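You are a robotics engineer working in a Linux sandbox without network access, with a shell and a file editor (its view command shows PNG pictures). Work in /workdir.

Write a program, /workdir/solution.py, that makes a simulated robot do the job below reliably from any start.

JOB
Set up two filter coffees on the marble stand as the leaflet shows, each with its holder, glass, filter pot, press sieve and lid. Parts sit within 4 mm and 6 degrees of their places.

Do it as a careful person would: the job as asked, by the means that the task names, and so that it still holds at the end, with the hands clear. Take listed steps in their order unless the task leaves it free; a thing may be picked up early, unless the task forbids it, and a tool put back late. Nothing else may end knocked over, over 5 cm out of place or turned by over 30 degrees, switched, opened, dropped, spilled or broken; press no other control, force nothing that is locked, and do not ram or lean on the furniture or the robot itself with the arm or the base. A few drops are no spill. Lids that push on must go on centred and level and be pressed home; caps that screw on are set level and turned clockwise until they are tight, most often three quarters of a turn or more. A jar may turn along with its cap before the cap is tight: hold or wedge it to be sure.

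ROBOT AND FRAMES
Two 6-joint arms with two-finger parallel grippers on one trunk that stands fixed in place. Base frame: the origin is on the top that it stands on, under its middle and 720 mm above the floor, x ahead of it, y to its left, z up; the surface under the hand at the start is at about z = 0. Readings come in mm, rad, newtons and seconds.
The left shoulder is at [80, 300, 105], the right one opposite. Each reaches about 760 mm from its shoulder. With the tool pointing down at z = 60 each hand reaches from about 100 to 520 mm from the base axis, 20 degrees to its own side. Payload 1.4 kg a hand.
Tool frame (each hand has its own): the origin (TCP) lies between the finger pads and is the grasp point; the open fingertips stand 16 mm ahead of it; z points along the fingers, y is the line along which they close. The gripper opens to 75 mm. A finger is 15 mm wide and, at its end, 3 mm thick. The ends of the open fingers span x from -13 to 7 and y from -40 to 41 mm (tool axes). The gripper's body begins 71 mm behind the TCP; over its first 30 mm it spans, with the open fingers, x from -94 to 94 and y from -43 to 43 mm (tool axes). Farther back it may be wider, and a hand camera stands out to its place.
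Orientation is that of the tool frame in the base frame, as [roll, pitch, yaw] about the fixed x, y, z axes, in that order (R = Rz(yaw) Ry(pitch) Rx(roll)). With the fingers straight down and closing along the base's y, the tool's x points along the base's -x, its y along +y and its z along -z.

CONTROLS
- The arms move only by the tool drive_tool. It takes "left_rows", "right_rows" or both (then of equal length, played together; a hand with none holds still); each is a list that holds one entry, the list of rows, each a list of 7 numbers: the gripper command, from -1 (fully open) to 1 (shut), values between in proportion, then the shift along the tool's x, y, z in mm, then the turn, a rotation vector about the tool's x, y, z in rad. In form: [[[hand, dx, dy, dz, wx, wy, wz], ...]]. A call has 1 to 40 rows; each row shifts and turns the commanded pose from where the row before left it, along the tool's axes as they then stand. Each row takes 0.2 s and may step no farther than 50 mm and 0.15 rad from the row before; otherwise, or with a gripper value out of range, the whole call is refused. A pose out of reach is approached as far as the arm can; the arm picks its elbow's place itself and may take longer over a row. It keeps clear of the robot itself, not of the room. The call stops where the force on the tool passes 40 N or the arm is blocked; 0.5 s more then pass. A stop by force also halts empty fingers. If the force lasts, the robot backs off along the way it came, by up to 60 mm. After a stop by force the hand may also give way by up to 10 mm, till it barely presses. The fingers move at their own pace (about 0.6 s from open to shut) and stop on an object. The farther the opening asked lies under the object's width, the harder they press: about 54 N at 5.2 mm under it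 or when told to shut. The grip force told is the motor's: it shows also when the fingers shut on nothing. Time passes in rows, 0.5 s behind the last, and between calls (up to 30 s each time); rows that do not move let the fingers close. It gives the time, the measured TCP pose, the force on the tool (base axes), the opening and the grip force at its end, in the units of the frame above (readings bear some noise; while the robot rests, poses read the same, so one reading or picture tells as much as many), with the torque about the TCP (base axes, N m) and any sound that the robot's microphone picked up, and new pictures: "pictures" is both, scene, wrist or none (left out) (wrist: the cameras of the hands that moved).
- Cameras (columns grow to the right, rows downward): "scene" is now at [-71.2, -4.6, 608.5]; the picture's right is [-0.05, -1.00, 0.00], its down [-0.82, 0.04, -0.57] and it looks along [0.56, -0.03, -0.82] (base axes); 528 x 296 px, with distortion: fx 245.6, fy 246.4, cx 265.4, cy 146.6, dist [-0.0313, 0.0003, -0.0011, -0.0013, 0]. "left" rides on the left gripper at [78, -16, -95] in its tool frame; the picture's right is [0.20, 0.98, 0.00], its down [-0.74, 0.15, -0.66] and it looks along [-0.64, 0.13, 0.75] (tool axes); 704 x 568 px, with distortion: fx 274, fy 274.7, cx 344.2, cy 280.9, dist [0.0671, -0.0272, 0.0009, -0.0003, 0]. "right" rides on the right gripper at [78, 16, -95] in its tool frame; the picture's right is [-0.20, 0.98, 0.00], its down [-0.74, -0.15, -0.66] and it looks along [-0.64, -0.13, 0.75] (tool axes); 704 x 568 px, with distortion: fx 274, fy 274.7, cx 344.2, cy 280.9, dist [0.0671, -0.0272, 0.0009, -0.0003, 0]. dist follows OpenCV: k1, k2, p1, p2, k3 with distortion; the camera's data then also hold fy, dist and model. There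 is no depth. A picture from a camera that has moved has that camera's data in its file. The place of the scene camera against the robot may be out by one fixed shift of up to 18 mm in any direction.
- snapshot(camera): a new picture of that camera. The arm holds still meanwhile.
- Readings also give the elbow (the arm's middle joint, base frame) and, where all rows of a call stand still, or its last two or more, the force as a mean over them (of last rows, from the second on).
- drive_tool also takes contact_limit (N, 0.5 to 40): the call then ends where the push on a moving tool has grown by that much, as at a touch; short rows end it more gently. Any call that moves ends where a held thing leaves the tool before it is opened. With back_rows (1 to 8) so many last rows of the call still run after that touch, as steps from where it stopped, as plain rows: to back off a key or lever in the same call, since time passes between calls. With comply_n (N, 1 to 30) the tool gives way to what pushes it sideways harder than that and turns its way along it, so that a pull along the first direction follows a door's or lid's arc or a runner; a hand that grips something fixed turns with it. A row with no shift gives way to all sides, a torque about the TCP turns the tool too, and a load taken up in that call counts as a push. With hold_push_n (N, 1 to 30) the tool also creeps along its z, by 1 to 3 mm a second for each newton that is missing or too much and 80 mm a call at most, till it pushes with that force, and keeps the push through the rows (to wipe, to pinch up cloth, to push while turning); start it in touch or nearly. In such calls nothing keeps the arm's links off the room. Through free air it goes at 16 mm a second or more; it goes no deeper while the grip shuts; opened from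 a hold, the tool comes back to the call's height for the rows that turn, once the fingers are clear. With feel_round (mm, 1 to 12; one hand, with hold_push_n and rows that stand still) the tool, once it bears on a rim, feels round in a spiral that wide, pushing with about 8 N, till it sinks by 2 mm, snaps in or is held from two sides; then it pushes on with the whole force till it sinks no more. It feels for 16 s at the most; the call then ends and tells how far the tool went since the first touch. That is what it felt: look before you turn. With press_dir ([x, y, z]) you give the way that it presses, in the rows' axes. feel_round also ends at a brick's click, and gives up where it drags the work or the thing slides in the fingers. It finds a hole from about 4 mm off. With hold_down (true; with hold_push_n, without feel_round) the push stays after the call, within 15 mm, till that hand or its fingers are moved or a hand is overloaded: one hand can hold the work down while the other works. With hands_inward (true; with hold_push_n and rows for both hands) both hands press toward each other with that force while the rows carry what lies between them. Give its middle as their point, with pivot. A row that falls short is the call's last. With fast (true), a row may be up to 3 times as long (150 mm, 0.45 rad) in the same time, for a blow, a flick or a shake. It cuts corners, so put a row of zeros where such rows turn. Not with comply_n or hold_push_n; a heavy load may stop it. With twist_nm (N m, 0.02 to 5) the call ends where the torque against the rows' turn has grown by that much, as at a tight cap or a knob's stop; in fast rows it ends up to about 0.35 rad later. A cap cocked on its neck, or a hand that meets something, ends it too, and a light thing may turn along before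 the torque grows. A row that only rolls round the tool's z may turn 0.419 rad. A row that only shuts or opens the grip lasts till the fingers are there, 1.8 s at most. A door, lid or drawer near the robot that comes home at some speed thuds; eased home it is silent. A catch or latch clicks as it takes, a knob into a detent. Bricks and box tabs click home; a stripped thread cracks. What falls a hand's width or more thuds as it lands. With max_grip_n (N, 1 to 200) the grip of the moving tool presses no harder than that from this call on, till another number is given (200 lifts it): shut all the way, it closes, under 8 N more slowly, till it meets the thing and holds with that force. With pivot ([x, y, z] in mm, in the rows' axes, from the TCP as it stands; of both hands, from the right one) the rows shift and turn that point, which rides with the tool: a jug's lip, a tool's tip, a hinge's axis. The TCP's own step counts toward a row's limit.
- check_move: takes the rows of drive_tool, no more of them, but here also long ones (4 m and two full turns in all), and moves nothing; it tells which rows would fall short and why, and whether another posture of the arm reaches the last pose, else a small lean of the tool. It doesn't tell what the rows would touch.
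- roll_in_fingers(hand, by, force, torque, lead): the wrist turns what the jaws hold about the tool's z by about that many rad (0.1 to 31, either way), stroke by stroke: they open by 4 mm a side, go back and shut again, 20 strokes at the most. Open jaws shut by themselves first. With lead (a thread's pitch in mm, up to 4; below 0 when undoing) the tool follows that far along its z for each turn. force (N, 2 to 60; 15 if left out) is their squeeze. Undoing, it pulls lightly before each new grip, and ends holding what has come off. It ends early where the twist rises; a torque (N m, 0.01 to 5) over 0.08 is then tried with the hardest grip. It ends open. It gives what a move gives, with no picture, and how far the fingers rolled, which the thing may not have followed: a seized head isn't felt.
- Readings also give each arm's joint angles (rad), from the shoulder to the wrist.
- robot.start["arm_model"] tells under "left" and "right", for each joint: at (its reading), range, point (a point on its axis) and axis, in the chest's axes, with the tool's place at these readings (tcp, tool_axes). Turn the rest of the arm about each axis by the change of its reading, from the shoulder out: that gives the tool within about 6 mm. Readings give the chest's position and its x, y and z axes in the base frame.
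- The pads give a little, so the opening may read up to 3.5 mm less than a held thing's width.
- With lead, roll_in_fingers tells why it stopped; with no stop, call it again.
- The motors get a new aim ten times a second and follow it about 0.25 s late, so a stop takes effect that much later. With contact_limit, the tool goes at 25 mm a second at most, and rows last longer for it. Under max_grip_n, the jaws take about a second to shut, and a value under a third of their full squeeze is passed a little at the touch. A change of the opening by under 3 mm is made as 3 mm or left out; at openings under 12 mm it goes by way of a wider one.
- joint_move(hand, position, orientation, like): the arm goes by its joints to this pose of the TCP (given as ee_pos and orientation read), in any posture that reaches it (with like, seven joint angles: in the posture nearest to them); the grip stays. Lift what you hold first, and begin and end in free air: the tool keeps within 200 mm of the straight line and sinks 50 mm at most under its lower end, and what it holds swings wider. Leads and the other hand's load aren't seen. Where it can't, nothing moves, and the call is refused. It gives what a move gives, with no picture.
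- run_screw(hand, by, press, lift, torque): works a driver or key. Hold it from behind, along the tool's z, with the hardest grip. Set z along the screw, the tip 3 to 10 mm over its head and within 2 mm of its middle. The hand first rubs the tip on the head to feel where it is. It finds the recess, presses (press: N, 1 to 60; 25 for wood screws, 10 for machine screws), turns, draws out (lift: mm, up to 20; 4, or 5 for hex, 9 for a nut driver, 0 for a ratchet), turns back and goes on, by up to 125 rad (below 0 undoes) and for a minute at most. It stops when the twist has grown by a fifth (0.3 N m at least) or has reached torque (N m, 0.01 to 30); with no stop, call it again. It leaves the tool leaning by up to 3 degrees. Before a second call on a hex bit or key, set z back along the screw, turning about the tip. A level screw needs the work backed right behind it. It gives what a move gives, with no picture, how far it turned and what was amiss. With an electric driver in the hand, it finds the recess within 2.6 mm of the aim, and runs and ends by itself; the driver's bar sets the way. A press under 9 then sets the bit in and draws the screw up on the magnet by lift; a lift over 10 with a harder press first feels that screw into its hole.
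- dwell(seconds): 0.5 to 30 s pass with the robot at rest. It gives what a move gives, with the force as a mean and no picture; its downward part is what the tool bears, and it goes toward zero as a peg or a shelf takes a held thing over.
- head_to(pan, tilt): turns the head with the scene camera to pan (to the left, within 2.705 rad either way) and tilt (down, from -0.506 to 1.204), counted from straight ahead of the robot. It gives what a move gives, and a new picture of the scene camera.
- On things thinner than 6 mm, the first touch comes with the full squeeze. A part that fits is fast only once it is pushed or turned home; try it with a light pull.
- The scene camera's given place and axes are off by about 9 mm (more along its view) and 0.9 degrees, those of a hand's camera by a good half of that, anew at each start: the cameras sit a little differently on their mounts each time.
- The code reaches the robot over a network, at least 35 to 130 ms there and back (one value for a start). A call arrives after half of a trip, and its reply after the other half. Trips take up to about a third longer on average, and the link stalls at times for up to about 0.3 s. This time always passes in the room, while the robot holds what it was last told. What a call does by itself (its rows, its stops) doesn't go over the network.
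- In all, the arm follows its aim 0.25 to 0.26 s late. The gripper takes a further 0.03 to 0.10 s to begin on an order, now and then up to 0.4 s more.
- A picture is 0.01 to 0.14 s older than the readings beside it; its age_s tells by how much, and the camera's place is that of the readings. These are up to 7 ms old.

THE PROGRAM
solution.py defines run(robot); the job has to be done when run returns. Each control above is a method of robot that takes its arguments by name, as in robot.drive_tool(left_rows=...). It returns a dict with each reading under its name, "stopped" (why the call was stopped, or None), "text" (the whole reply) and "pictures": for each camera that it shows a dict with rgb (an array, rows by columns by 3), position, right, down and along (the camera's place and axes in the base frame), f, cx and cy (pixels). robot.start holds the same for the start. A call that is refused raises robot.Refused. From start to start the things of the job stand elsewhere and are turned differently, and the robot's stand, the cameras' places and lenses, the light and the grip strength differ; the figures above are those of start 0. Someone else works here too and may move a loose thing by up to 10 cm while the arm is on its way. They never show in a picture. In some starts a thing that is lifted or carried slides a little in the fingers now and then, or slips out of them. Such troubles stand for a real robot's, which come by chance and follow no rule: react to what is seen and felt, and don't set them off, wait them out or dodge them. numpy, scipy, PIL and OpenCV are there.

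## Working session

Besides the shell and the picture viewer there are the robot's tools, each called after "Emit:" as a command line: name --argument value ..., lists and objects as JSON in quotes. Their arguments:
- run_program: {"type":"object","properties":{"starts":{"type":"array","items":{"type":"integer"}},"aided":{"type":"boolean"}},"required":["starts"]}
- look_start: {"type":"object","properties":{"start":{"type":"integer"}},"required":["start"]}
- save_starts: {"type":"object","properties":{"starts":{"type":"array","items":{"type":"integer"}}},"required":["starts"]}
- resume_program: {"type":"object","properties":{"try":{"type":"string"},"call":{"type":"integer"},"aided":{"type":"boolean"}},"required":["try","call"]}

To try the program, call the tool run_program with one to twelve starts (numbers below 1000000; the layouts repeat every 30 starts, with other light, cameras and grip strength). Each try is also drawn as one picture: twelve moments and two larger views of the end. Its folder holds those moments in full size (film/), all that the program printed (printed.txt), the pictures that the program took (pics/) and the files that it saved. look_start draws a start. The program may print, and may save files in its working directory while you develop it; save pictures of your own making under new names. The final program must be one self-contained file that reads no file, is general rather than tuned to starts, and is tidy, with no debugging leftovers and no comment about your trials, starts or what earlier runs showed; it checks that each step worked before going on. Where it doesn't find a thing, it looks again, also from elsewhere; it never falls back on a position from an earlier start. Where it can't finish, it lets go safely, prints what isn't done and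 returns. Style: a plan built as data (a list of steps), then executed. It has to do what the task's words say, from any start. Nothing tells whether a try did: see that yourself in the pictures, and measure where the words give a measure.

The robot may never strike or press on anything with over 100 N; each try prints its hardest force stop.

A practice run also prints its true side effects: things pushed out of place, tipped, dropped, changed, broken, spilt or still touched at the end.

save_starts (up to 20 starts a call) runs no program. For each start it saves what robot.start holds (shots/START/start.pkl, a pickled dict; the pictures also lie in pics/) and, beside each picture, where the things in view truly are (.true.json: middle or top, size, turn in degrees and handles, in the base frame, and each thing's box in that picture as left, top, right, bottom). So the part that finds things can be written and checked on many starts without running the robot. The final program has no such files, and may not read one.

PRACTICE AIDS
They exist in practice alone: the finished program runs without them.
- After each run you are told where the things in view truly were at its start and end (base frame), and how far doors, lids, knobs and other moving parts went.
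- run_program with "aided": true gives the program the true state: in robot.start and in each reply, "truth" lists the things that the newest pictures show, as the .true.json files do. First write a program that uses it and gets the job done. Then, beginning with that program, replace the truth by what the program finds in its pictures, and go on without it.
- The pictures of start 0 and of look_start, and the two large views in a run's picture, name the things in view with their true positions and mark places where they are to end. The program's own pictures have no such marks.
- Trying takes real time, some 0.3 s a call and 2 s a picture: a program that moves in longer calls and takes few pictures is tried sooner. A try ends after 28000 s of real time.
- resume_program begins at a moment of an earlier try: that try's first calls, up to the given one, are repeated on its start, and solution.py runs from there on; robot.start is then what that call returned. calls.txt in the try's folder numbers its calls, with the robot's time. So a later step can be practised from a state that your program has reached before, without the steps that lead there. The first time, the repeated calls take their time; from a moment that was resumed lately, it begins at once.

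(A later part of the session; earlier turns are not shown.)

```bash
cd /workdir; cp /tmp/final_023.py solution.py; cat src/j_job.py
```

```text
# ---------------------------------------------------------------- the job

# Tool poses of the left hand: x, y, z (mm), heading, lean, roll (degrees). The right hand mirrors them.
SURVEY = [(120, 590, 170, 50, 20, 70), (230, 510, 160, 5, 15, 60), (320, 480, 140, -40, 40, 5),
          (420, 580, 150, -20, 30, 0), (380, 500, 170, -20, 50, 15), (360, 530, 160, 100, 20, -40),
          (410, 410, 180, 85, 45, -20), (380, 310, 190, 40, 15, -75), (370, 240, 150, 60, 40, -20),
          (220, 290, 210, -10, 45, 70), (120, 70, 160, -85, 55, -50), (240, 110, 150, -90, 50, 5),
          (350, 130, 160, -70, 5, 70)]
ACROSS = [(385, 50, 155, -25, 20, 15), (370, -110, 165, -70, 40, -25), (360, -230, 175, -45, 55, 10),
          (300, -100, 165, -20, 45, 30)]
SEARCH_SPOTS = list(itertools.product((210, 430), range(-500, 501, 250)))
LOOSE_THINGS = Thing(Slab("loose things", (520, 1500, 95)), frame(origin=(390, 0, 0)))
LEAFLET_RANGE = Thing(Slab("leaflet's range", (200, 900, 300)), frame(origin=(600, 0, 0)))
MIDDLE_WALL = Thing(Slab("between the arms", (2000, 40, 900)), np.eye(4))
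OVER_SEAT = Slab("over a seat", (110, 110, 95))


@dataclass(frozen=True)
class Step:
    """One part of one coffee, put in its place."""
    shape: Round
    coffee: int

    def __str__(self):
        return f"the {HANDS[self.coffee]} coffee's {self.shape.name}"

    @property
    def below(self):
        """The steps whose parts carry this one, lowest first."""
        base = Step(SEATS[self.shape].base, self.coffee)
        return [] if base.shape is STAND else [*base.below, base]


PLAN = [Step(shape, coffee) for shape in (HOLDER, GLASS, POT, SIEVE, LID) for coffee in (0, 1)]
ATTEMPTS = 24
ALLOWED_SHIFT, ALLOWED_TURN = 4.0, 6 * DEG
SURE = 0.08             # by how much a fit has to be more than plain to end a search
STILL_GOOD = 0.92       # the share of these that passes where another try isn't worth it
SLIDES = ((2.5, 0), (6, 5), (9, 18))    # by how much (mm) a held part may have slid, and how far outward
PRESS = 9.0             # how far (mm) the command leads a part that is pressed down
TOUCH = 2.0             # the same for a part that is as deep as it should be


class Job:
    """What is known of the table, and the skills that carry out the steps."""

    def __init__(self, robot):
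        self.rig = Rig(robot)
        self.arms = self.rig.arms
        self.slabs = []                             # leaflet, stand, left and right board
        self.parts = {}                             # step -> where its part was last seen
        self.lost = set(PLAN)                       # steps whose part has to be looked for
        self.done = set()
        self.tries = dict.fromkeys(PLAN, 0)
        self.shunned = {step: [] for step in PLAN}  # grasps that led to trouble

    @property
    def stand(self):
        return self.slabs[1]

    def things(self, *but):
        """All that stands on the table, but the parts of these steps and those in a hand."""
        away = {*but, *self.lost, *(arm.step for arm in self.arms if arm.load)}
        return self.slabs + [part for step, part in self.parts.items() if step not in away]

    def place(self, step):
        """The pose that the leaflet gives a part on the stand."""
        x = STAND.sockets[step.coffee]
        height = sum(SEATS[each.shape].height for each in (*step.below, step))
        return self.stand.pose @ frame(spin(2, np.pi * (x < 0)), (x, 0, height))

    def seat(self, step, share=0.5):
        """That pose, moved along with the part under it as far as a share of the play between them requires."""
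        if not step.below:
            return self.place(step)
        aside = (self.parts[step.below[-1]].pose - self.place(step.below[-1]))[:3, 3] * (1, 1, 0)
        play = min(share * SEATS[step.shape].play, np.linalg.norm(aside))
        return shifted(self.place(step), aside - unit(aside) * play)

    def misfit(self, step):
        """How far a part is from its place, as a share of what is allowed."""
        part, place = self.parts[step], Thing(step.shape, self.place(step))
        turned = gap(part.pose, place.pose)[1] if step.shape.wire else part.tilt
        return max(np.linalg.norm(part.middle - place.middle) / ALLOWED_SHIFT, turned / ALLOWED_TURN)

    def is_seated(self, step):
        return np.linalg.norm((self.parts[step].pose - self.place(step))[:3, 3]) < 20

    def lose(self, step):
        """Notes that a part has to be looked for, and so have those that it carried."""
        gone = {step} | {each for each in self.done if step in each.below}
        self.lost |= gone
        self.done -= gone

    # ------------------------------------------------------------ getting about

    def space(self, arm, extra=(), sweep=()):
        """The room for an arm, while the other one stays put or goes through some postures."""
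        return Space(arm, [*self.things(), *extra], arm_balls(arm.other, [arm.other.q, *sweep]), arm.opening, arm.load)

    def travel(self, arm, goals, extra=(), look=False):
        """Takes an arm to the first of some postures that it finds a free way to."""
        space = self.space(arm, extra)
        for goal in goals:
            for level in ([False] if not arm.load else [True] if arm.load.shape is POT else [True, False]):
                legs = space.route(arm.q, goal, level)
                if legs:
                    arm.bias = np.zeros(6)
                    views = self.rig.drive({arm: legs}, 25 if arm.load else 35, look)
                    self.rig.check_free(arm)
                    return views
        raise Trouble(f"the {arm.hand} arm finds no free way")

    def park(self, arm, extra=()):
        goal = posture(arm, *PARKED)
        if joint_travel(arm.q, goal) > 25 and not arm.load:
            self.travel(arm, [goal], extra)

    def draw_off(self, arm, direction, least):
        """Moves a hand straight on in a direction, by at least so far if it can, until it is clear of things."""
        distances = np.arange(5, 90, 5)
        q, spare = arm.solve(shifted(arm.pose, np.outer(distances, direction)))
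        worth = np.minimum(self.space(arm).room(q), TRAVEL_ROOM) + np.minimum(distances, least)
        worth[np.minimum.accumulate(spare) < 0.01] = -np.inf
        if np.isfinite(worth.max()):
            self.rig.slide(arm, arm.chain(q[worth.argmax()])[0], 10)

    # ------------------------------------------------------------ looking

    def survey(self):
        """Calibrates arms and cameras on the room, and finds the stand and the parts."""
        for arm in self.arms:
            arm.adjust(ARM_USUAL)
        self.rig.drive({arm: [arm.q - np.outer((0, 0.15), np.eye(6)[1])] for arm in self.arms})
        views = []
        for pose in SURVEY:
            moves = {arm: Space(arm, [LOOSE_THINGS, LEAFLET_RANGE, MIDDLE_WALL]).route(arm.q, posture(arm, *pose))
                     for arm in self.arms}
            if any(moves.values()):
                views += self.rig.drive({arm: legs for arm, legs in moves.items() if legs}, look=True)
        unknown = [LOOSE_THINGS, LEAFLET_RANGE]
        for arm in self.arms:
            self.park(arm.other, unknown)
            for pose in ACROSS:
                with suppress(Trouble):
                    views += self.travel(arm, [posture(arm, *pose)], unknown, look=True)
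        self.park(self.arms[-1], unknown)
        pairs = calibrate(views, self.arms)
        self.slabs = find_slabs(views)
        align(views, np.geomspace(5, 0.9, 14), self.slabs[1:], [LYING_FLAT] * 3, pairs, self.arms)
        say('slabs', *[f'{s.score:.2f}' for s in self.slabs[1:]], 'matches', sum(len(p[2]) for p in pairs))  #dev
        self.face_stand()
        self.share_out(self.spot(views, AREA))
        case('survey', None, views, self)  #dev

    def face_stand(self):
        """Gives each coffee the socket on its own side."""
        ends = carry(self.stand.pose, np.outer(STAND.sockets, (1, 0, 0)))
        reach = [[np.linalg.norm((end - arm.base)[:2]) for end in ends] for arm in self.arms]
        if max(reach[0][0], reach[1][1]) > max(reach[0][1], reach[1][0]):
            self.stand.pose = self.stand.pose @ frame(spin(2, np.pi))

    def spot(self, views, area, any_way=False):
        """Parts like the lost ones that some views show in an area."""
        taken = [thing for thing in self.things() if thing.shape is not BOARD] + fixtures(self.arms)
        return find_parts(views, [step.shape for step in self.lost], area, self.slabs[1:], taken, any_way)

    def share_out(self, found):
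        """Gives parts to the steps that lack them, the left ones to the left coffee."""
        for part in sorted(found, key=lambda part: -abs(part.middle[1] - self.stand.middle[1])):
            side = int(part.middle[1] < self.stand.middle[1])
            step = min((step for step in self.lost if step.shape is part.shape), key=lambda step: step.coffee != side)
            self.parts[step] = part
            self.lost.remove(step)
            say(f'found {step} {part.score:.2f} {part.middle} tilt {part.tilt/DEG:.0f}')  #dev

    def look_around(self, point, danger=(), count=6):
        """Views of the surroundings of a point from several sides, taken by the empty hands."""
        views, danger = [], [LOOSE_THINGS, *danger, *(self.parts[step] for step in self.lost & set(self.parts))]
        for arm in sorted(self.arms, key=lambda arm: np.linalg.norm(point - arm.base)):
            with suppress(Trouble):
                self.park(arm.other, danger)
            options = [] if arm.load else viewpoints(self.space(arm, danger), self.things(), point, (260, 320, 400))
            for _ in range(count - 2):
                if len(options) and len(views) < count:
                    with suppress(Trouble):
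                        views += self.travel(arm, options[:4], danger, look=True)
                    eyes = (arm.chain(options)[0] @ arm.mount)[:, :3, 3]
                    options = options[np.linalg.norm(eyes - (arm.pose @ arm.mount)[:3, 3], axis=1) > 130]
        return views

    def locate(self, step):
        """Looks for a part in its seat if it was last seen there, then round that place, then all over the table."""
        last, seat = [self.parts[step].middle[:2]] if step in self.parts else [], self.place(step)
        if last and np.linalg.norm(last[0] - seat[:2, 3]) < 60 and self.done >= set(step.below):
            views = self.look_around(seat[:3, 3] + step.shape.height * UP, [Thing(OVER_SEAT, seat)], 4)
            part = track(Thing(step.shape, seat), views, ASKEW, self.things())
            say(f'   in seat? {part.score:.2f} {strain(part.pose,seat)*SC}')  #dev
            if part.score > step.shape.plain + 0.05:
                self.parts[step] = part
                self.lost.remove(step)
                return self.inspect(step, views)
        hint = last[0] if last else self.slabs[2 + step.coffee].middle[:2]
        best = Thing(step.shape, seat, step.shape.plain)
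        for spot in (hint, *sorted(SEARCH_SPOTS, key=lambda spot: np.linalg.norm(spot - hint))):
            best = max([best, *self.search_round(step.shape, spot)], key=lambda part: part.score)
            if best.score > step.shape.plain + SURE:
                break
        if best.pose is seat:
            raise Trouble(f"{step} is not to be found")
        return self.share_out([best])

    def search_round(self, shape, spot):
        """Parts of a shape that may lie round a spot, each fitted in views that are aimed at it."""
        views, finds = self.look_around(np.array([*spot, 30])), []
        while len(finds) < 3 and not any(part.score > shape.plain + SURE for part in finds):
            part = next((part for part in self.spot(views, np.add.outer(spot, (-160, 160)), True)
                         if part.shape is shape), None)
            case('locate', Step(shape, 0), views, self)  #dev
            if not part or any(np.linalg.norm(part.middle - other.middle) < 5 for other in finds):
                break
            aimed = self.look_around(part.middle, count=4) if np.linalg.norm(part.middle[:2] - spot) > 40 else []
            finds.append(track(part, aimed + near_views(views, part.middle, 7 - len(aimed)), UNKNOWN, self.things()))
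            say(f'   maybe {part.score:.2f} {part.middle} tilt {part.tilt/DEG:.0f} -> {finds[-1].score:.2f} {finds[-1].middle} tilt {finds[-1].tilt/DEG:.0f}')  #dev
            views += aimed
        return finds

    def locate_stand(self):
        """Finds the stand anew, with what is on it."""
        before = self.stand.pose
        views = self.look_around(self.stand.middle)
        yaws = np.arctan2(before[1, 0], before[0, 0]) + np.arange(-90, 90, 2) * DEG
        pose, = find_outlines(views, STAND, yaws, 1, self.slabs[:1])
        stand = refine(Thing(STAND, pose), views, (5, 3, 2, 1), LYING_FLAT, self.things()[2:])
        say(f'   stand {stand.score:.2f} {strain(stand.pose,before)*SC}')  #dev
        if stand.score > STAND.plain:
            self.stand.pose = stand.pose
            self.ride_along(before, ())

    def ride_along(self, before, but):
        """Moves the parts on the stand, but some, as the stand has moved."""
        for step in self.done:
            if step not in but:
                self.parts[step].pose = self.stand.pose @ inverse(before) @ self.parts[step].pose

    def sight(self, step, views):
        """Fits a resting part anew in some views; one that they don't show counts as lost."""
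        part, give = settled(self.parts[step], (0, BOARD.height, STAND.height, self.place(step)[2, 3]))
        part = track(part, views, give, self.things(step))
        say(f'   sight {step.shape.name} {part.score:.2f} moved {part.middle-self.parts[step].middle} tilt {part.tilt/DEG:.1f}')  #dev
        if not part.is_seen(self.parts[step]):
            case('unseen', step, views, self)  #dev
            self.lose(step)
            raise Trouble(f"{step} is not where it was")
        self.parts[step] = part
        case('sight', step, views, self)  #dev
        return part

    def measure_on_stand(self, step, part, give, views):
        """A part measured against the stand and the parts that are to carry it, if these are still there."""
        before, bases = self.stand.pose, [self.stand] + [self.parts[each] for each in step.below]
        poses = [b.pose for b in (part, *bases)]  #dev
        part = measure(part, give, bases, views, self.things(step))
        say('   fit', *[f'| {b.shape.name} {b.score:.2f} {np.round(strain(b.pose,p)[:3],1)}' for b,p in zip((part,*bases),poses)])  #dev
        self.ride_along(before, (*step.below, step))
        if self.stand.score < STAND.plain:
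            self.locate_stand()
            raise Trouble("the stand is not where it was")
        if not bases[-1].is_seen(bases[-1]):
            self.lose(step.below[-1])
            raise Trouble(f"{step.below[-1]} is not where it was")
        return part

    def inspect(self, step, views, limit=None):
        """Counts a step as done if the views show its part in its place, and undoes those under it that aren't."""
        self.done.discard(step)
        part = self.measure_on_stand(step, self.parts[step], LEANING * 1.5, views)
        if not part.is_seen(self.parts[step]):
            case('unseen', step, views, self)  #dev
            self.lose(step)
            raise Trouble(f"{step} is not to be seen in its seat")
        self.parts[step] = part
        say(f'   placed {self.misfit(step):.2f} {strain(part.pose,self.place(step))*SC} below {[round(float(self.misfit(s)),2) for s in step.below]}')  #dev
        case('placed', step, views, self)  #dev
        if step.shape in (SIEVE, LID) and self.misfit(step.below[-1]) > STILL_GOOD + 0.08 * (step.shape is LID):
            self.done.discard(step.below[-1])
        if self.misfit(step) > (limit or min(SEATS[step.shape].near_enough + 0.04 * self.tries[step], STILL_GOOD)):
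            raise Trouble(f"{step} is not exactly in its place")
        self.parts[step] = settled(part, [self.place(step)[2, 3]], 1.5)[0]
        self.done.add(step)

    # ------------------------------------------------------------ taking

    def take(self, step, arm, hold, grasp):
        """Comes to a part, looking twice on the way, grips it and lifts it clear."""
        def aim(views):
            before, part = self.parts[step], self.sight(step, views)
            if (gap(part.pose, before.pose)[1] > 0.5
                    or not ease(arm, hold, (part.pose @ grasp)[None], part, self.things(step), 25, 2)[0]):
                raise Trouble(f"{step} can't be taken this way")
            return part.pose @ grasp

        self.park(arm.other)
        self.rig.grip(arm, hold.opening)
        tool = aim(self.travel(arm, [arm.solve(backed(self.parts[step].pose @ grasp, BACK_OFF))[0]], look=True))
        tool = aim(self.rig.slide(arm, backed(tool, 0.5 * BACK_OFF), look=True))
        self.rig.steer(arm, backed(tool, 0.4 * BACK_OFF))
        self.rig.slide(arm, backed(tool, 4), 10)
        self.rig.settle(arm, tool, 1.3, 3)
        self.rig.grip(arm, 0)
        say(f'   gripped {arm.opening} {self.rig.reply[arm.hand+"_gripper_force"]} miss {strain(tool,arm.pose)[:3]}')  #dev
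        if abs(arm.opening - hold.width) > 4:
            self.lose(step)
            raise Trouble(f"the fingers missed {step}")
        arm.load, arm.step, arm.hold = gripped(step.shape, hold, inverse(arm.pose) @ self.parts[step].pose), step, hold
        self.done.discard(step)
        self.draw_off(arm, UP, 20 + SEATS[step.shape].insertion * self.is_seated(step))

    # ------------------------------------------------------------ putting

    def holds(self, arm, goal, rise):
        """Tool poses that put the held part at a goal, best first, and the ease of the best."""
        load = arm.load
        upright = goal[2, 2] > 0.99 and not load.shape.wire
        spins = frame(spin(2, [0] if load.shape.wire else np.arange(0, 360, 5 if upright else 2) * DEG))
        tools = goal @ spins @ inverse(load.pose)
        worth = ease(arm, arm.hold, tools, Thing(load.shape, goal), self.things(), rise, 2)
        return tools[np.argsort(-worth)[:np.count_nonzero(worth)]], worth.max()

    def bring(self, arm, goal, insertion):
        """Carries the held part over a goal, and brings the other hand's camera to watch from the side."""
        tools, _ = self.holds(arm, goal, insertion + HOVER)
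        self.park(arm.other)
        q, spare = arm.solve(shifted(tools[::3][:4, None], np.outer(insertion + HOVER + np.array([16, 8, 0]), UP)))
        self.travel(arm, q[spare > (0.04, 0.04, -1)])
        tool, point = tool_for(arm, goal), goal[:3, 3] + (insertion + 10) * UP
        sweep = arm.solve(np.array([shifted(tool, -PRESS * UP), backed(tool, 0.7 * BACK_OFF)]))[0]
        options = viewpoints(self.space(arm.other, sweep=sweep), self.things(), point, (170, 200, 240, 300, 380),
                             (arm.pose @ arm.mount)[:3, 3] - point)
        with suppress(Trouble):
            self.travel(arm.other, options[:6])

    def gauge(self, arm, on_stand):
        """Measures in both hands' pictures how the part lies in the fingers.

        Returns how far (mm) it lies from where it was thought to, or None if it can't be made out."""
        views, fits = self.rig.look(*self.arms), []
        for slide, outward in SLIDES:
            guess = Thing(arm.load.shape, backed(arm.pose, -outward) @ arm.load.pose)
            give = leeway_in_hand(arm, slide)
            fits.append(self.measure_on_stand(arm.step, guess, give, views) if on_stand
                        else measure(guess, give, [], views, self.things()))
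            say(f'   gauge {fits[-1].score:.2f} slid {strain(inverse(arm.pose)@fits[-1].pose,arm.load.pose)*SC}')  #dev
            if fits[-1].score > guess.shape.plain + 0.12:
                break
        held = fits[np.argmax([fit.score - 0.03 * k for k, fit in enumerate(fits)])]
        thought = Thing(held.shape, arm.pose @ arm.load.pose)
        self.parts[arm.step] = held  #dev
        if not held.is_seen(thought):
            case('gauge', arm.step, views, self)  #dev
            return None
        distance, angle = gap(held.pose, thought.pose)
        arm.load = Thing(held.shape, inverse(arm.pose) @ held.pose)
        case('gauge', arm.step, views, self)  #dev
        return distance + angle * held.shape.radius

    def approach(self, arm, goal, height, within):
        """Steers the held part to a height over a goal; returns the tool pose for the goal."""
        tool = tool_for(arm, goal)
        if (gap(arm.pose, tool)[1] > 0.3
                or not ease(arm, arm.hold, tool[None], Thing(arm.load.shape, goal), self.things(), height, 3)[0]):
            raise Trouble(f"{arm.step} can't be put down as it is held")
        if gap(arm.pose, shifted(tool, height * UP))[0] > 8:
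            self.rig.steer(arm, shifted(tool, (height + 7) * UP))
        self.rig.settle(arm, shifted(tool, height * UP), within)
        return tool

    def lower(self, arm, tool, insertion, lightly=False):
        """Lowers the held part until it presses on something; tells how far above its goal it stays.

        Pressing makes the arm give way sideways, so a light touch will do where the part is home."""
        height, miss = insertion + 2.5, np.zeros(6)
        while miss[2] > -(TOUCH if lightly and height - miss[2] < 1 else PRESS) and height > -2 * PRESS:
            height -= 5 if 7 < height < insertion - 3 or (height < 0 and not lightly) else 2.5
            miss = self.rig.steer(arm, shifted(tool, height * UP), 0.5 * np.array([1, 1, 0, 0, 0, 0]) * (miss[2] > -4))
            say(f'      down {height} {miss*SC} F {self.rig.reply[arm.hand+"_ft_force"]}')  #dev
        height -= miss[2]
        if miss[2] < -4:
            self.rig.steer(arm, shifted(tool, (height - 1) * UP), np.zeros(6))
        say(f'   lowered to {height:.1f}')  #dev
        return height

    def release(self, arm):
        """Opens the fingers, at first only so far that the part can't roll off, and draws them back."""
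        self.parts[arm.step], arm.load = Thing(arm.load.shape, arm.pose @ arm.load.pose), None
        if self.parts[arm.step].tilt > 0.5:
            self.rig.grip(arm, arm.hold.width + 6)
            self.rig.relax(arm)
        self.rig.grip(arm, arm.hold.opening)
        self.draw_off(arm, -arm.pose[:3, 2], 45)

    def put_aside(self, arm, goal):
        """Sets the held part down at a stopover."""
        step = arm.step
        self.bring(arm, goal, 0)
        self.gauge(arm, False)
        self.lower(arm, self.approach(arm, goal, 4, 2), 0)
        self.release(arm)
        self.parts[step] = Thing(step.shape, shifted(self.parts[step].pose, (goal - self.parts[step].pose)[2, 3] * UP))
        self.sight(step, self.rig.look(*self.arms))

    def put_home(self, arm):
        """Puts the held part into its seat, and checks that it sits in its place."""
        step, insertion = arm.step, SEATS[arm.step.shape].insertion
        self.bring(arm, self.seat(step), insertion)
        if self.gauge(arm, True) is None and self.tries[step] < ATTEMPTS / 3:
            raise Trouble(f"{step} is not to be made out in the fingers")
        self.approach(arm, self.seat(step), insertion + 7, 1.5)
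        for _ in range(3):
            surprise = self.gauge(arm, True)
            tool = self.approach(arm, self.seat(step), insertion + 3, 0.7)
            if surprise is None or surprise < 3:
                break
        height = self.lower(arm, tool, insertion, lightly=True)
        if height > 4:
            raise Trouble(f"{step} did not go down into its seat")
        self.rig.settle(arm, shifted(tool_for(arm, self.seat(step, 1)), (height + 0.5) * UP), 0.8, 3)
        self.release(arm)
        self.inspect(step, self.rig.look(*self.arms))

    def set_down(self, arm):
        """Gets rid of the held part at the stopover that is easiest as it is held."""
        held = Thing(arm.load.shape, arm.pose @ arm.load.pose)
        poses = stopover_poses(held, self.things(), self.arms, np.random.default_rng(self.tries[arm.step]), 25)
        worth = [self.holds(arm, pose, HOVER)[1] * (2 + pose[2, 2]) for pose in poses]
        if not any(worth):
            raise Trouble(f"there is nowhere to set {arm.step} down")
        self.put_aside(arm, poses[np.argmax(worth)])

    # ------------------------------------------------------------ carrying out the plan

    def work_on(self, step):
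        """One move towards the end of a step."""
        for arm in self.arms:
            if arm.load:
                fits = arm.step == step and self.holds(arm, self.seat(step), SEATS[step.shape].insertion + HOVER)[1]
                return self.put_home(arm) if fits and self.tries[step] % 4 else self.set_down(arm)
        if self.lost:
            return self.locate(min(self.lost, key=PLAN.index))
        later = PLAN[PLAN.index(step) + 1:]
        in_the_way = [each for each in later if each.coffee == step.coffee and self.is_seated(each)]
        return self.move(in_the_way[-1], None) if in_the_way else self.move(step, self.seat(step))

    def move(self, step, goal):
        """Takes a part to its seat or a stopover on the way there; without a goal, to a stopover."""
        part = self.parts[step]
        move = choose_move(part, goal, self.things(step), self.arms, self.shunned[step])
        if not move.worth:
            self.lose(step)
            raise Trouble(f"no hand can move {step}")
        self.shunned[step].append((move.arm, part.pose @ move.grasp))
        self.take(step, move.arm, move.hold, move.grasp)
        self.shunned[step].pop()
        return self.put_home(move.arm) if move.end is goal else self.put_aside(move.arm, move.end)

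    def review(self):
        """A last look at both coffees; what has been disturbed since it was placed is no longer done."""
        views = self.look_around(self.stand.middle + 100 * UP, count=4)
        for step in PLAN[:2] + PLAN[-2:]:
            self.inspect(step, views, 1)

    def recover(self):
        """After trouble: notes a part that has left the fingers, and takes the hands out of tight spots."""
        for arm in self.arms:
            if arm.has_lost_load:
                self.parts[arm.step] = Thing(arm.load.shape, arm.pose @ arm.load.pose)
                self.lose(arm.step)
                arm.load = None
        for arm in self.arms:
            with suppress(Trouble):
                if arm.load:
                    self.draw_off(arm, UP, 5)
                elif arm.wanted_opening == 0 or self.space(arm, [LOOSE_THINGS]).room(arm.q) < 0:
                    self.rig.grip(arm, max(arm.wanted_opening, min(arm.opening + 20, OPEN)))
                    self.draw_off(arm, -arm.pose[:3, 2], 40)

    def attempt(self, action, *arguments):
        """Tells whether an action went without trouble; if not, recovers from that."""
        try:
            action(*arguments)
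        except Trouble as trouble:
            print(f"{str(trouble).capitalize()}.")
            say('!!', trouble)  #dev
            dump(self)  #dev
            self.recover()
            return False
        return True

    def carry_out(self, plan):
        """Works on the first step that isn't done, until all are or one has used up its attempts."""
        for _ in range(3):
            while step := next((step for step in plan if step not in self.done), None):
                if self.tries[step] == ATTEMPTS:
                    return
                self.tries[step] += 1
                say(f'{step} try {self.tries[step]}')  #dev
                self.attempt(self.work_on, step)
            if self.attempt(self.review) and len(self.done) == len(plan):
                return

    def let_go(self, arm):
        """Lowers the held part where it is, until something carries it, and releases it."""
        held = Thing(arm.load.shape, arm.pose @ arm.load.pose)
        self.lower(arm, shifted(arm.pose, -held.pose[2, 3] * UP), held.pose[2, 3])
        self.release(arm)

    def stand_back(self):
        """Puts down what is still held and takes both hands away."""
        for arm in self.arms:
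            for action in (self.set_down, self.set_down, self.let_go):
                if arm.load:
                    self.attempt(action, arm)
        for arm in self.arms:
            self.attempt(self.park, arm)


def run(robot):
    job = Job(robot)
    try:
        job.survey()
        job.carry_out(PLAN)
    except (Trouble, robot.Refused) as trouble:
        print(f"Giving up: {trouble}")
    job.stand_back()
    left = [str(step) for step in PLAN if step not in job.done]
    print(f"Not in place: {', '.join(left)}." if left else "Both filter coffees are set up.")
```

```bash
cd /workdir; cat src/i_plan.py; cat dev/t66.py; cat dev/final.py
```

```text
# ---------------------------------------------------------------- choosing grasps and viewpoints

@dataclass(frozen=True)
class Hold:
    """A way to hold a part."""
    height: float           # the place on its axis that the pads take
    depth: float            # how far ahead of the TCP that place lies
    width: float            # its width there
    opening: float          # the fingers' opening before and after
    aside: float = 0.0      # how far that place lies off its axis, if only its wall is pinched


@dataclass(frozen=True)
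class Move:
    """A way to take a part and to put it down again."""
    worth: float
    arm: Arm
    hold: Hold
    grasp: np.ndarray       # the tool pose in the part's frame
    end: np.ndarray         # the pose that the part is put down in


USUAL_HOLD = {HOLDER: Hold(30, 0, 58, OPEN), GLASS: Hold(60, 0, 56, OPEN), POT: Hold(42, 0, 57, OPEN),
              SIEVE: Hold(27.5, 8, 13, 28), LID: Hold(26, 8, 15, 44)}
# Holds that get a part out of a tight spot.
SLIM_HOLDS = {HOLDER: [Hold(30, 5, 4.5, 24, -28), Hold(30, 5, 4.5, 24, 28), Hold(30, 4, 58, 67)],
              GLASS: [Hold(28, 0, 50, 62)], POT: [Hold(48, 4, 57, 66)],
              SIEVE: [Hold(27.5, 11, 13, 23)], LID: [Hold(26, 11, 15, 26)]}
# Holds for a part that lies upside down, or whose usual place for the fingers is blocked.
WIDE_HOLD = {HOLDER: Hold(17, 3, 58, OPEN), GLASS: Hold(45, 0, 53, OPEN), POT: Hold(30, 0, 57, OPEN),
             SIEVE: Hold(2, 4, 48.5, 66), LID: Hold(8, 4, 59, OPEN)}
# Tilts (degrees) at which a fallen part is put down: so that it drops upright when let go, or on its side.
HALFWAY = {HOLDER: (40, 90), GLASS: (86,), POT: (95,), SIEVE: (58, 122), LID: (68, 136)}
OVERTURNED = 105 * DEG


@dataclass(frozen=True)
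class Seat:
    """Where a part belongs."""
    base: object            # the shape it goes on
    height: float           # its height over the base's origin when home
    insertion: float        # how far it goes down from the base's rim
    play: float             # how far it can sit off the base's middle
    near_enough: float      # the share of the allowed misfit that is left without another try


SEATS = {HOLDER: Seat(STAND, SOCKET_FLOOR, STAND.height - SOCKET_FLOOR, 0, 0.6),
         GLASS: Seat(HOLDER, 4, 32, 1.6, 0.58),
         POT: Seat(GLASS, 72, 8, 1.8, 0.6),
         SIEVE: Seat(POT, 22, 36, 1, 0.75),
         LID: Seat(POT, 51, 7, 1.2, 0.75)}
LEANS = np.arange(-180, 180, 10) * DEG
HEADINGS = np.arange(0, 360, 10) * DEG
BACK_OFF = 70.0
HOVER = 22.0
POOR = 0.12             # the worth under which a move leaves next to no room


def backed(pose, distance):
    return shifted(pose, -distance * pose[..., :3, 2])


@lru_cache(None)
def grasps(hold):
    """Tool poses (lean, heading) in a part's frame."""
    return frame(tool_axes(HEADINGS, LEANS[:, None]), hold.height * UP) @ frame(origin=(0, hold.aside, -hold.depth))


def gripped(shape, hold, pose):
    """A part at a pose in the tool frame, as the closing pads centre it and turn it square to them."""
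    point = carry(pose, hold.height * UP[None])[0] * (1, 0, 1) - (0, hold.aside, 0)
    axes = swing(pose[:3, 2], unit(pose[:3, 2] * (1, 0, 1))) @ pose[:3, :3]
    return Thing(shape, frame(axes, point - hold.height * axes[:, 2]))


def leeway_in_hand(arm, slide):
    """A held part may slide along the pads (mm) and turn about the line between them, but hardly otherwise."""
    axis = (arm.pose @ arm.load.pose)[:3, 2]
    side = unit(np.cross(arm.pose[:3, 1], axis))
    axes = np.column_stack([side, np.cross(axis, side), axis])
    return leeway((slide, 1.5, slide), (1.2, 2 * slide, 4), axes, -arm.hold.height * axis)


def tool_for(arm, goal):
    """The tool pose nearest to the present one that puts the held part at a goal."""
    if not arm.load.shape.wire:
        held = arm.pose @ arm.load.pose
        goal = frame(swing(held[:3, 2], goal[:3, 2]) @ held[:3, :3], goal[:3, 3])
    return goal @ inverse(arm.load.pose)


def ease(arm, hold, tools, part, things, rise, grace=0):
    """0 to 1: how freely a hand comes to tool poses at a part, and rises from there with it.

    A grace (mm, and hundredths of a rad) lowers the demands, for a way that has been begun."""
    stages = np.stack([tools, backed(tools, 0.5 * BACK_OFF), backed(tools, BACK_OFF), shifted(tools, rise * UP)], -3)
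    q, spare = arm.solve(stages)
    value = np.interp(spare.min(-1) + grace / 100, (0.02, 0.06, 0.15, 0.4), (0, 0.4, 0.85, 1))
    fit = value > 0
    near = [thing for thing in things if thing_gap([thing], np.array([[*part.middle, 0]])) < 330]
    space = Space(arm, near, arm_balls(arm.other, posture(arm.other, *PARKED)), hold.opening)
    value[fit] *= np.interp(space.room(q[fit]).min(-1) + grace, (1, 3, 8, 20), (0, 0.5, 0.9, 1))
    value[fit] *= thing_gap([part], placed_balls(tools[fit], hand_balls(arm, hold.opening))) + grace > 0.5
    return value


def best_grasp(shape, here, there):
    """The worth and the (arm, lean, heading) of the best grasp that is easy at both ends of a move."""
    worth = 1 - 0.2 * np.abs(LEANS[:, None] - 10 * DEG)
    if shape.wire:
        worth = worth * np.interp(np.abs(np.sin(HEADINGS)), (0, 0.55, 0.8, 0.81), (1, 0.95, 0.6, 0))
    else:
        there = there.max(-1, keepdims=True)
    worth = worth * np.minimum(here, there) * (0.9 + 0.1 * np.maximum(here, there))
    return worth.max(), np.unravel_index(worth.argmax(), worth.shape)


def stopover_poses(part, things, arms, rng, count):
    """Poses, clear of everything, in which a part could be set down at about so many spots."""
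    spots = area_grid(20, ((140, 500), (-560, 560))).reshape(-1, 2)
    balls = np.column_stack([spots, np.broadcast_to((5, 0), spots.shape)])[:, None]
    boards = [thing for thing in things if thing.shape is BOARD]
    edge = thing_gap(boards, balls)
    inner = np.max([(np.array(BOARD.size[:2]) / 2 - np.abs(carry(inverse(board.pose), balls[:, 0, :3])[:, :2])).min(1)
                    for board in boards], 0)
    room = thing_gap([thing for thing in things if thing.shape is not BOARD], balls + (0, 0, 15, 0))
    reach = np.min([np.linalg.norm(spots - arm.base[:2], axis=1) for arm in arms], 0)
    detour = np.linalg.norm(spots - part.middle[:2], axis=1)
    poses = []
    centred = frame(spin(2, np.arctan2(part.pose[2, 1], -part.pose[2, 0])), -part.shape.height / 2 * UP)
    for tilt in np.array([0, *(HALFWAY[part.shape] if part.tilt > 0.6 else ())]) * DEG:
        height = max(r * np.sin(tilt) + (part.shape.height / 2 - z) * np.cos(tilt) for r, z in part.shape.solid)
        needed = np.hypot(part.shape.radius, part.shape.height / 2 * np.sin(tilt)) + 12 * bool(part.shape.wire)
        worth = np.minimum(room, 100) - 0.15 * np.abs(reach - 300) - 0.05 * detour
        worth[(room < needed + 18) | (np.maximum(edge, inner) < needed + 5)] = -np.inf
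        for _ in range(count if tilt or part.shape.wire else 2 * count):
            best = worth.argmax()
            if np.isfinite(worth[best]):
                middle = np.array([*spots[best], height + BOARD.height * (inner[best] > 0)])
                yaws = rng.uniform(0, 1) + np.arange(0, 360, 45) * DEG if tilt or part.shape.wire else [0]
                poses += [frame(spin(2, yaw) @ spin(1, tilt), middle) @ centred for yaw in yaws]
            worth[np.linalg.norm(spots - spots[best], axis=1) < 70] = -np.inf
    return poses


def plan_move(part, hold, goal, things, arms, shunned):
    """The first move of the best way to bring a part to its goal, or without one just aside.

    Where no grasp suits both ends, the way leads over one or two stopovers. Grasps near the
    shunned (arm, tool pose) pairs count for less."""
    shape, tools = part.shape, grasps(hold)

    def eases(pose, rise):
        return np.array([ease(arm, hold, pose @ tools, Thing(shape, pose), things, rise) for arm in arms])

    here = eases(part.pose, 25)
    there = np.ones_like(here) if goal is None else eases(goal, SEATS[shape].insertion + HOVER)
    for arm, tool in shunned:
        alike = np.einsum("ij,...ij->...", tool[:3, :3], (part.pose @ tools)[..., :3, :3]) > 2.8
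        here[arms.index(arm)] *= np.where(alike, 0.5, 0.9)
    worth, grasp = best_grasp(shape, here, there * (goal is not None))
    ways = [(worth, grasp, goal)]
    if worth < 0.35 and here.any():
        poses = stopover_poses(part, things, arms, np.random.default_rng(len(shunned)), 6)
        stops = [eases(pose, 25) for pose in poses]
        last = [best_grasp(shape, stop, there)[0] for stop in stops]
        for pose, stop, direct in zip(poses, stops, last):
            worth, grasp = best_grasp(shape, here, stop)
            onward = direct if direct > 0.5 or not worth else max(
                0.6 * min(best_grasp(shape, stop, further)[0], final) for further, final in zip(stops, last))
            gain = 0.15 if Thing(shape, pose).tilt > OVERTURNED else 0.6
            ways.append((gain * min(worth, max(direct, onward)) + 0.01 * worth * onward, grasp, pose))
    worth, (k, lean, heading), pose = max(ways, key=lambda way: way[0])
    say(f'   plan {worth:.2f} {arms[k].hand} lean {LEANS[lean]/DEG:.0f} tilt {part.tilt/DEG:.0f}', 'direct' if pose is goal else f'stopover {pose[:3,3]} {pose[:3,2]}')  #dev
    return Move(worth, arms[k], hold, tools[lean, heading], pose)


def choose_move(part, goal, *setting):
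    """The best move with the usual hold; if that is poor, with one that only gets the part to a better place."""
    overturned = part.tilt > OVERTURNED
    moves = [plan_move(part, WIDE_HOLD[part.shape], None, *setting) if overturned
             else plan_move(part, USUAL_HOLD[part.shape], goal, *setting)]
    for hold in SLIM_HOLDS[part.shape] + [WIDE_HOLD[part.shape]] * (not overturned):
        if moves[-1].worth < POOR:
            moves.append(plan_move(part, hold, None, *setting))
            moves.sort(key=lambda move: move.worth)
    return moves[-1]


def viewpoints(space, things, point, distances, across=None):
    """Postures, best first, from which an arm's camera sees a point past things, perhaps square to another view."""
    arm = space.arm
    axes = tool_axes(HEADINGS[:, None, None], np.arange(0, 70, 10)[:, None] * DEG, np.array([-40, 0, 40]) * DEG)
    sight = unit([-0.33, 0.08 * arm.side, 0.94])
    tools = np.concatenate([frame(axes, point - axes @ (arm.mount[:3, 3] + distance * sight)).reshape(-1, 4, 4)
                            for distance in distances])
    q, spare = arm.solve(tools)
    q, spare, eyes = q[spare > 0.08], spare[spare > 0.08], (tools @ arm.mount)[spare > 0.08, :3, 3]
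    ways, distance = unit(eyes - point), np.linalg.norm(eyes - point, axis=1)
    line = point + ways[:, None] * np.linspace(60, distance, 10).T[..., None]
    line = np.concatenate([line, np.full(line.shape[:2] + (1,), 12.0)], -1)
    clear = thing_gap([*things, *fixtures((arm, arm.other))], line)
    if space.other is not None:
        clear = np.minimum(clear, in_blocks(partial(ball_gap, b=space.other), 200, line))
    worth = np.minimum(spare, 0.3) + clear.clip(-25, 8) / 20 - distance / 250
    if across is not None:
        worth -= 1.5 * (ways @ unit(across)) ** 2 + np.abs(ways[:, 2] - 0.5)
    room = space.room(q)
    return q[room > 14][np.argsort(-(worth + np.minimum(room, 30) / 60)[room > 14])]
exec(open('/workdir/dev/cs.py').read())
def say(*a): print(*a)
f=open('/workdir/runs/026_start44/log.pkl','rb')
for i in range(352):
    d=pickle.load(f)
    if i>=327: print(i,d['time_s'],np.round(d['right_ee_pos']),d['right_grip_width'],np.round(d['right_ft_force']),[(k,d[k]) for k in d if 'sound' in k or 'hear' in k],[(o['name'][-5:],np.round(o['centre']).tolist(),o['tilt']) for o in d.get('truth') or [] if o['name'] in('coffee glass','filter pot') and o['centre'][1]<-50] if d['pictures'] else '')
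R=Run('026_start49');J=job_at(R,210);st=Step(GLASS,1);J.lost=set()
c=[c for c in R.C if c['kind']=='locate'][-1];V=R.views(c);J.lost={st};p,=J.spot(V,((250,420),(-300,-150)),True);J.share_out([p]);print(p.pose[:3,2]);pickle.dump(p.pose,open('/tmp/g49.pkl','wb'))
for a in J.arms: a.motors=posture(a,*PARKED)
T=J.things(st)
for hold in (USUAL_HOLD[GLASS],*SLIM_HOLDS[GLASS],WIDE_HOLD[GLASS],Hold(28,9,50,62),Hold(15,9,49,62),Hold(60,9,56,67),Hold(45,9,53,64)):
    tools=p.pose@grasps(hold)
    for a in J.arms:
        e=ease(a,hold,tools,p,T,25);print(hold.height,hold.depth,a.hand,e.max().round(2),(e>0).sum(),sorted({int(round(LEANS[i]/DEG)) for i in np.nonzero(e)[0]}))
import glob,re,ast
t='\n\n\n'.join(open(f).read().strip('\n') for f in sorted(glob.glob('/workdir/src/[a-j]_*.py')))+'\n'
t=''.join(l for l in t.splitlines(True) if not l.rstrip().endswith('#dev'))
open('/workdir/solution.py','w').write(t)
tree=ast.parse(t);L=t.splitlines()
print(len(L),'lines; long:',[(i+1,len(l)) for i,l in enumerate(L) if len(l)>120])
words=re.findall(r'[A-Za-z_]\w*',t);from collections import Counter;C=Counter(words)
defs=set()
for n in ast.walk(tree):
    if isinstance(n,(ast.FunctionDef,ast.ClassDef)): defs.add(n.name)
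    if isinstance(n,ast.Name) and isinstance(n.ctx,ast.Store): defs.add(n.id)
    if isinstance(n,ast.Attribute) and isinstance(n.ctx,ast.Store): defs.add(n.attr)
    if isinstance(n,ast.alias): defs.add(n.asname or n.name)
used={n.id for n in ast.walk(tree) if isinstance(n,ast.Name) and isinstance(n.ctx,ast.Load)}|{n.attr for n in ast.walk(tree) if isinstance(n,ast.Attribute) and isinstance(n.ctx,ast.Load)}
print('unused:',sorted(defs-used))
import builtins
args={a.arg for n in ast.walk(tree) if isinstance(n,ast.arguments) for a in [*n.args,*n.kwonlyargs,*filter(None,[n.vararg,n.kwarg])]}|{n.name for n in ast.walk(tree) if isinstance(n,ast.ExceptHandler)}
print('undefined:',sorted({n.id for n in ast.walk(tree) if isinstance(n,ast.Name)}-defs-args-set(dir(builtins))))
for f in ast.walk(tree):
    if isinstance(f,ast.FunctionDef):
        st={n.id for n in ast.walk(f) if isinstance(n,ast.Name) and isinstance(n.ctx,ast.Store)}|{a.arg for a in f.args.args}
        ld={n.id for n in ast.walk(f) if isinstance(n,ast.Name) and isinstance(n.ctx,ast.Load)}
        if st-ld-{'_','self'}: print('unused local',f.name,st-ld-{'_','self'})
print('words:',[w for w in ('say','case','dump','truth','open','pickle','dev','SC') if C[w]])
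```

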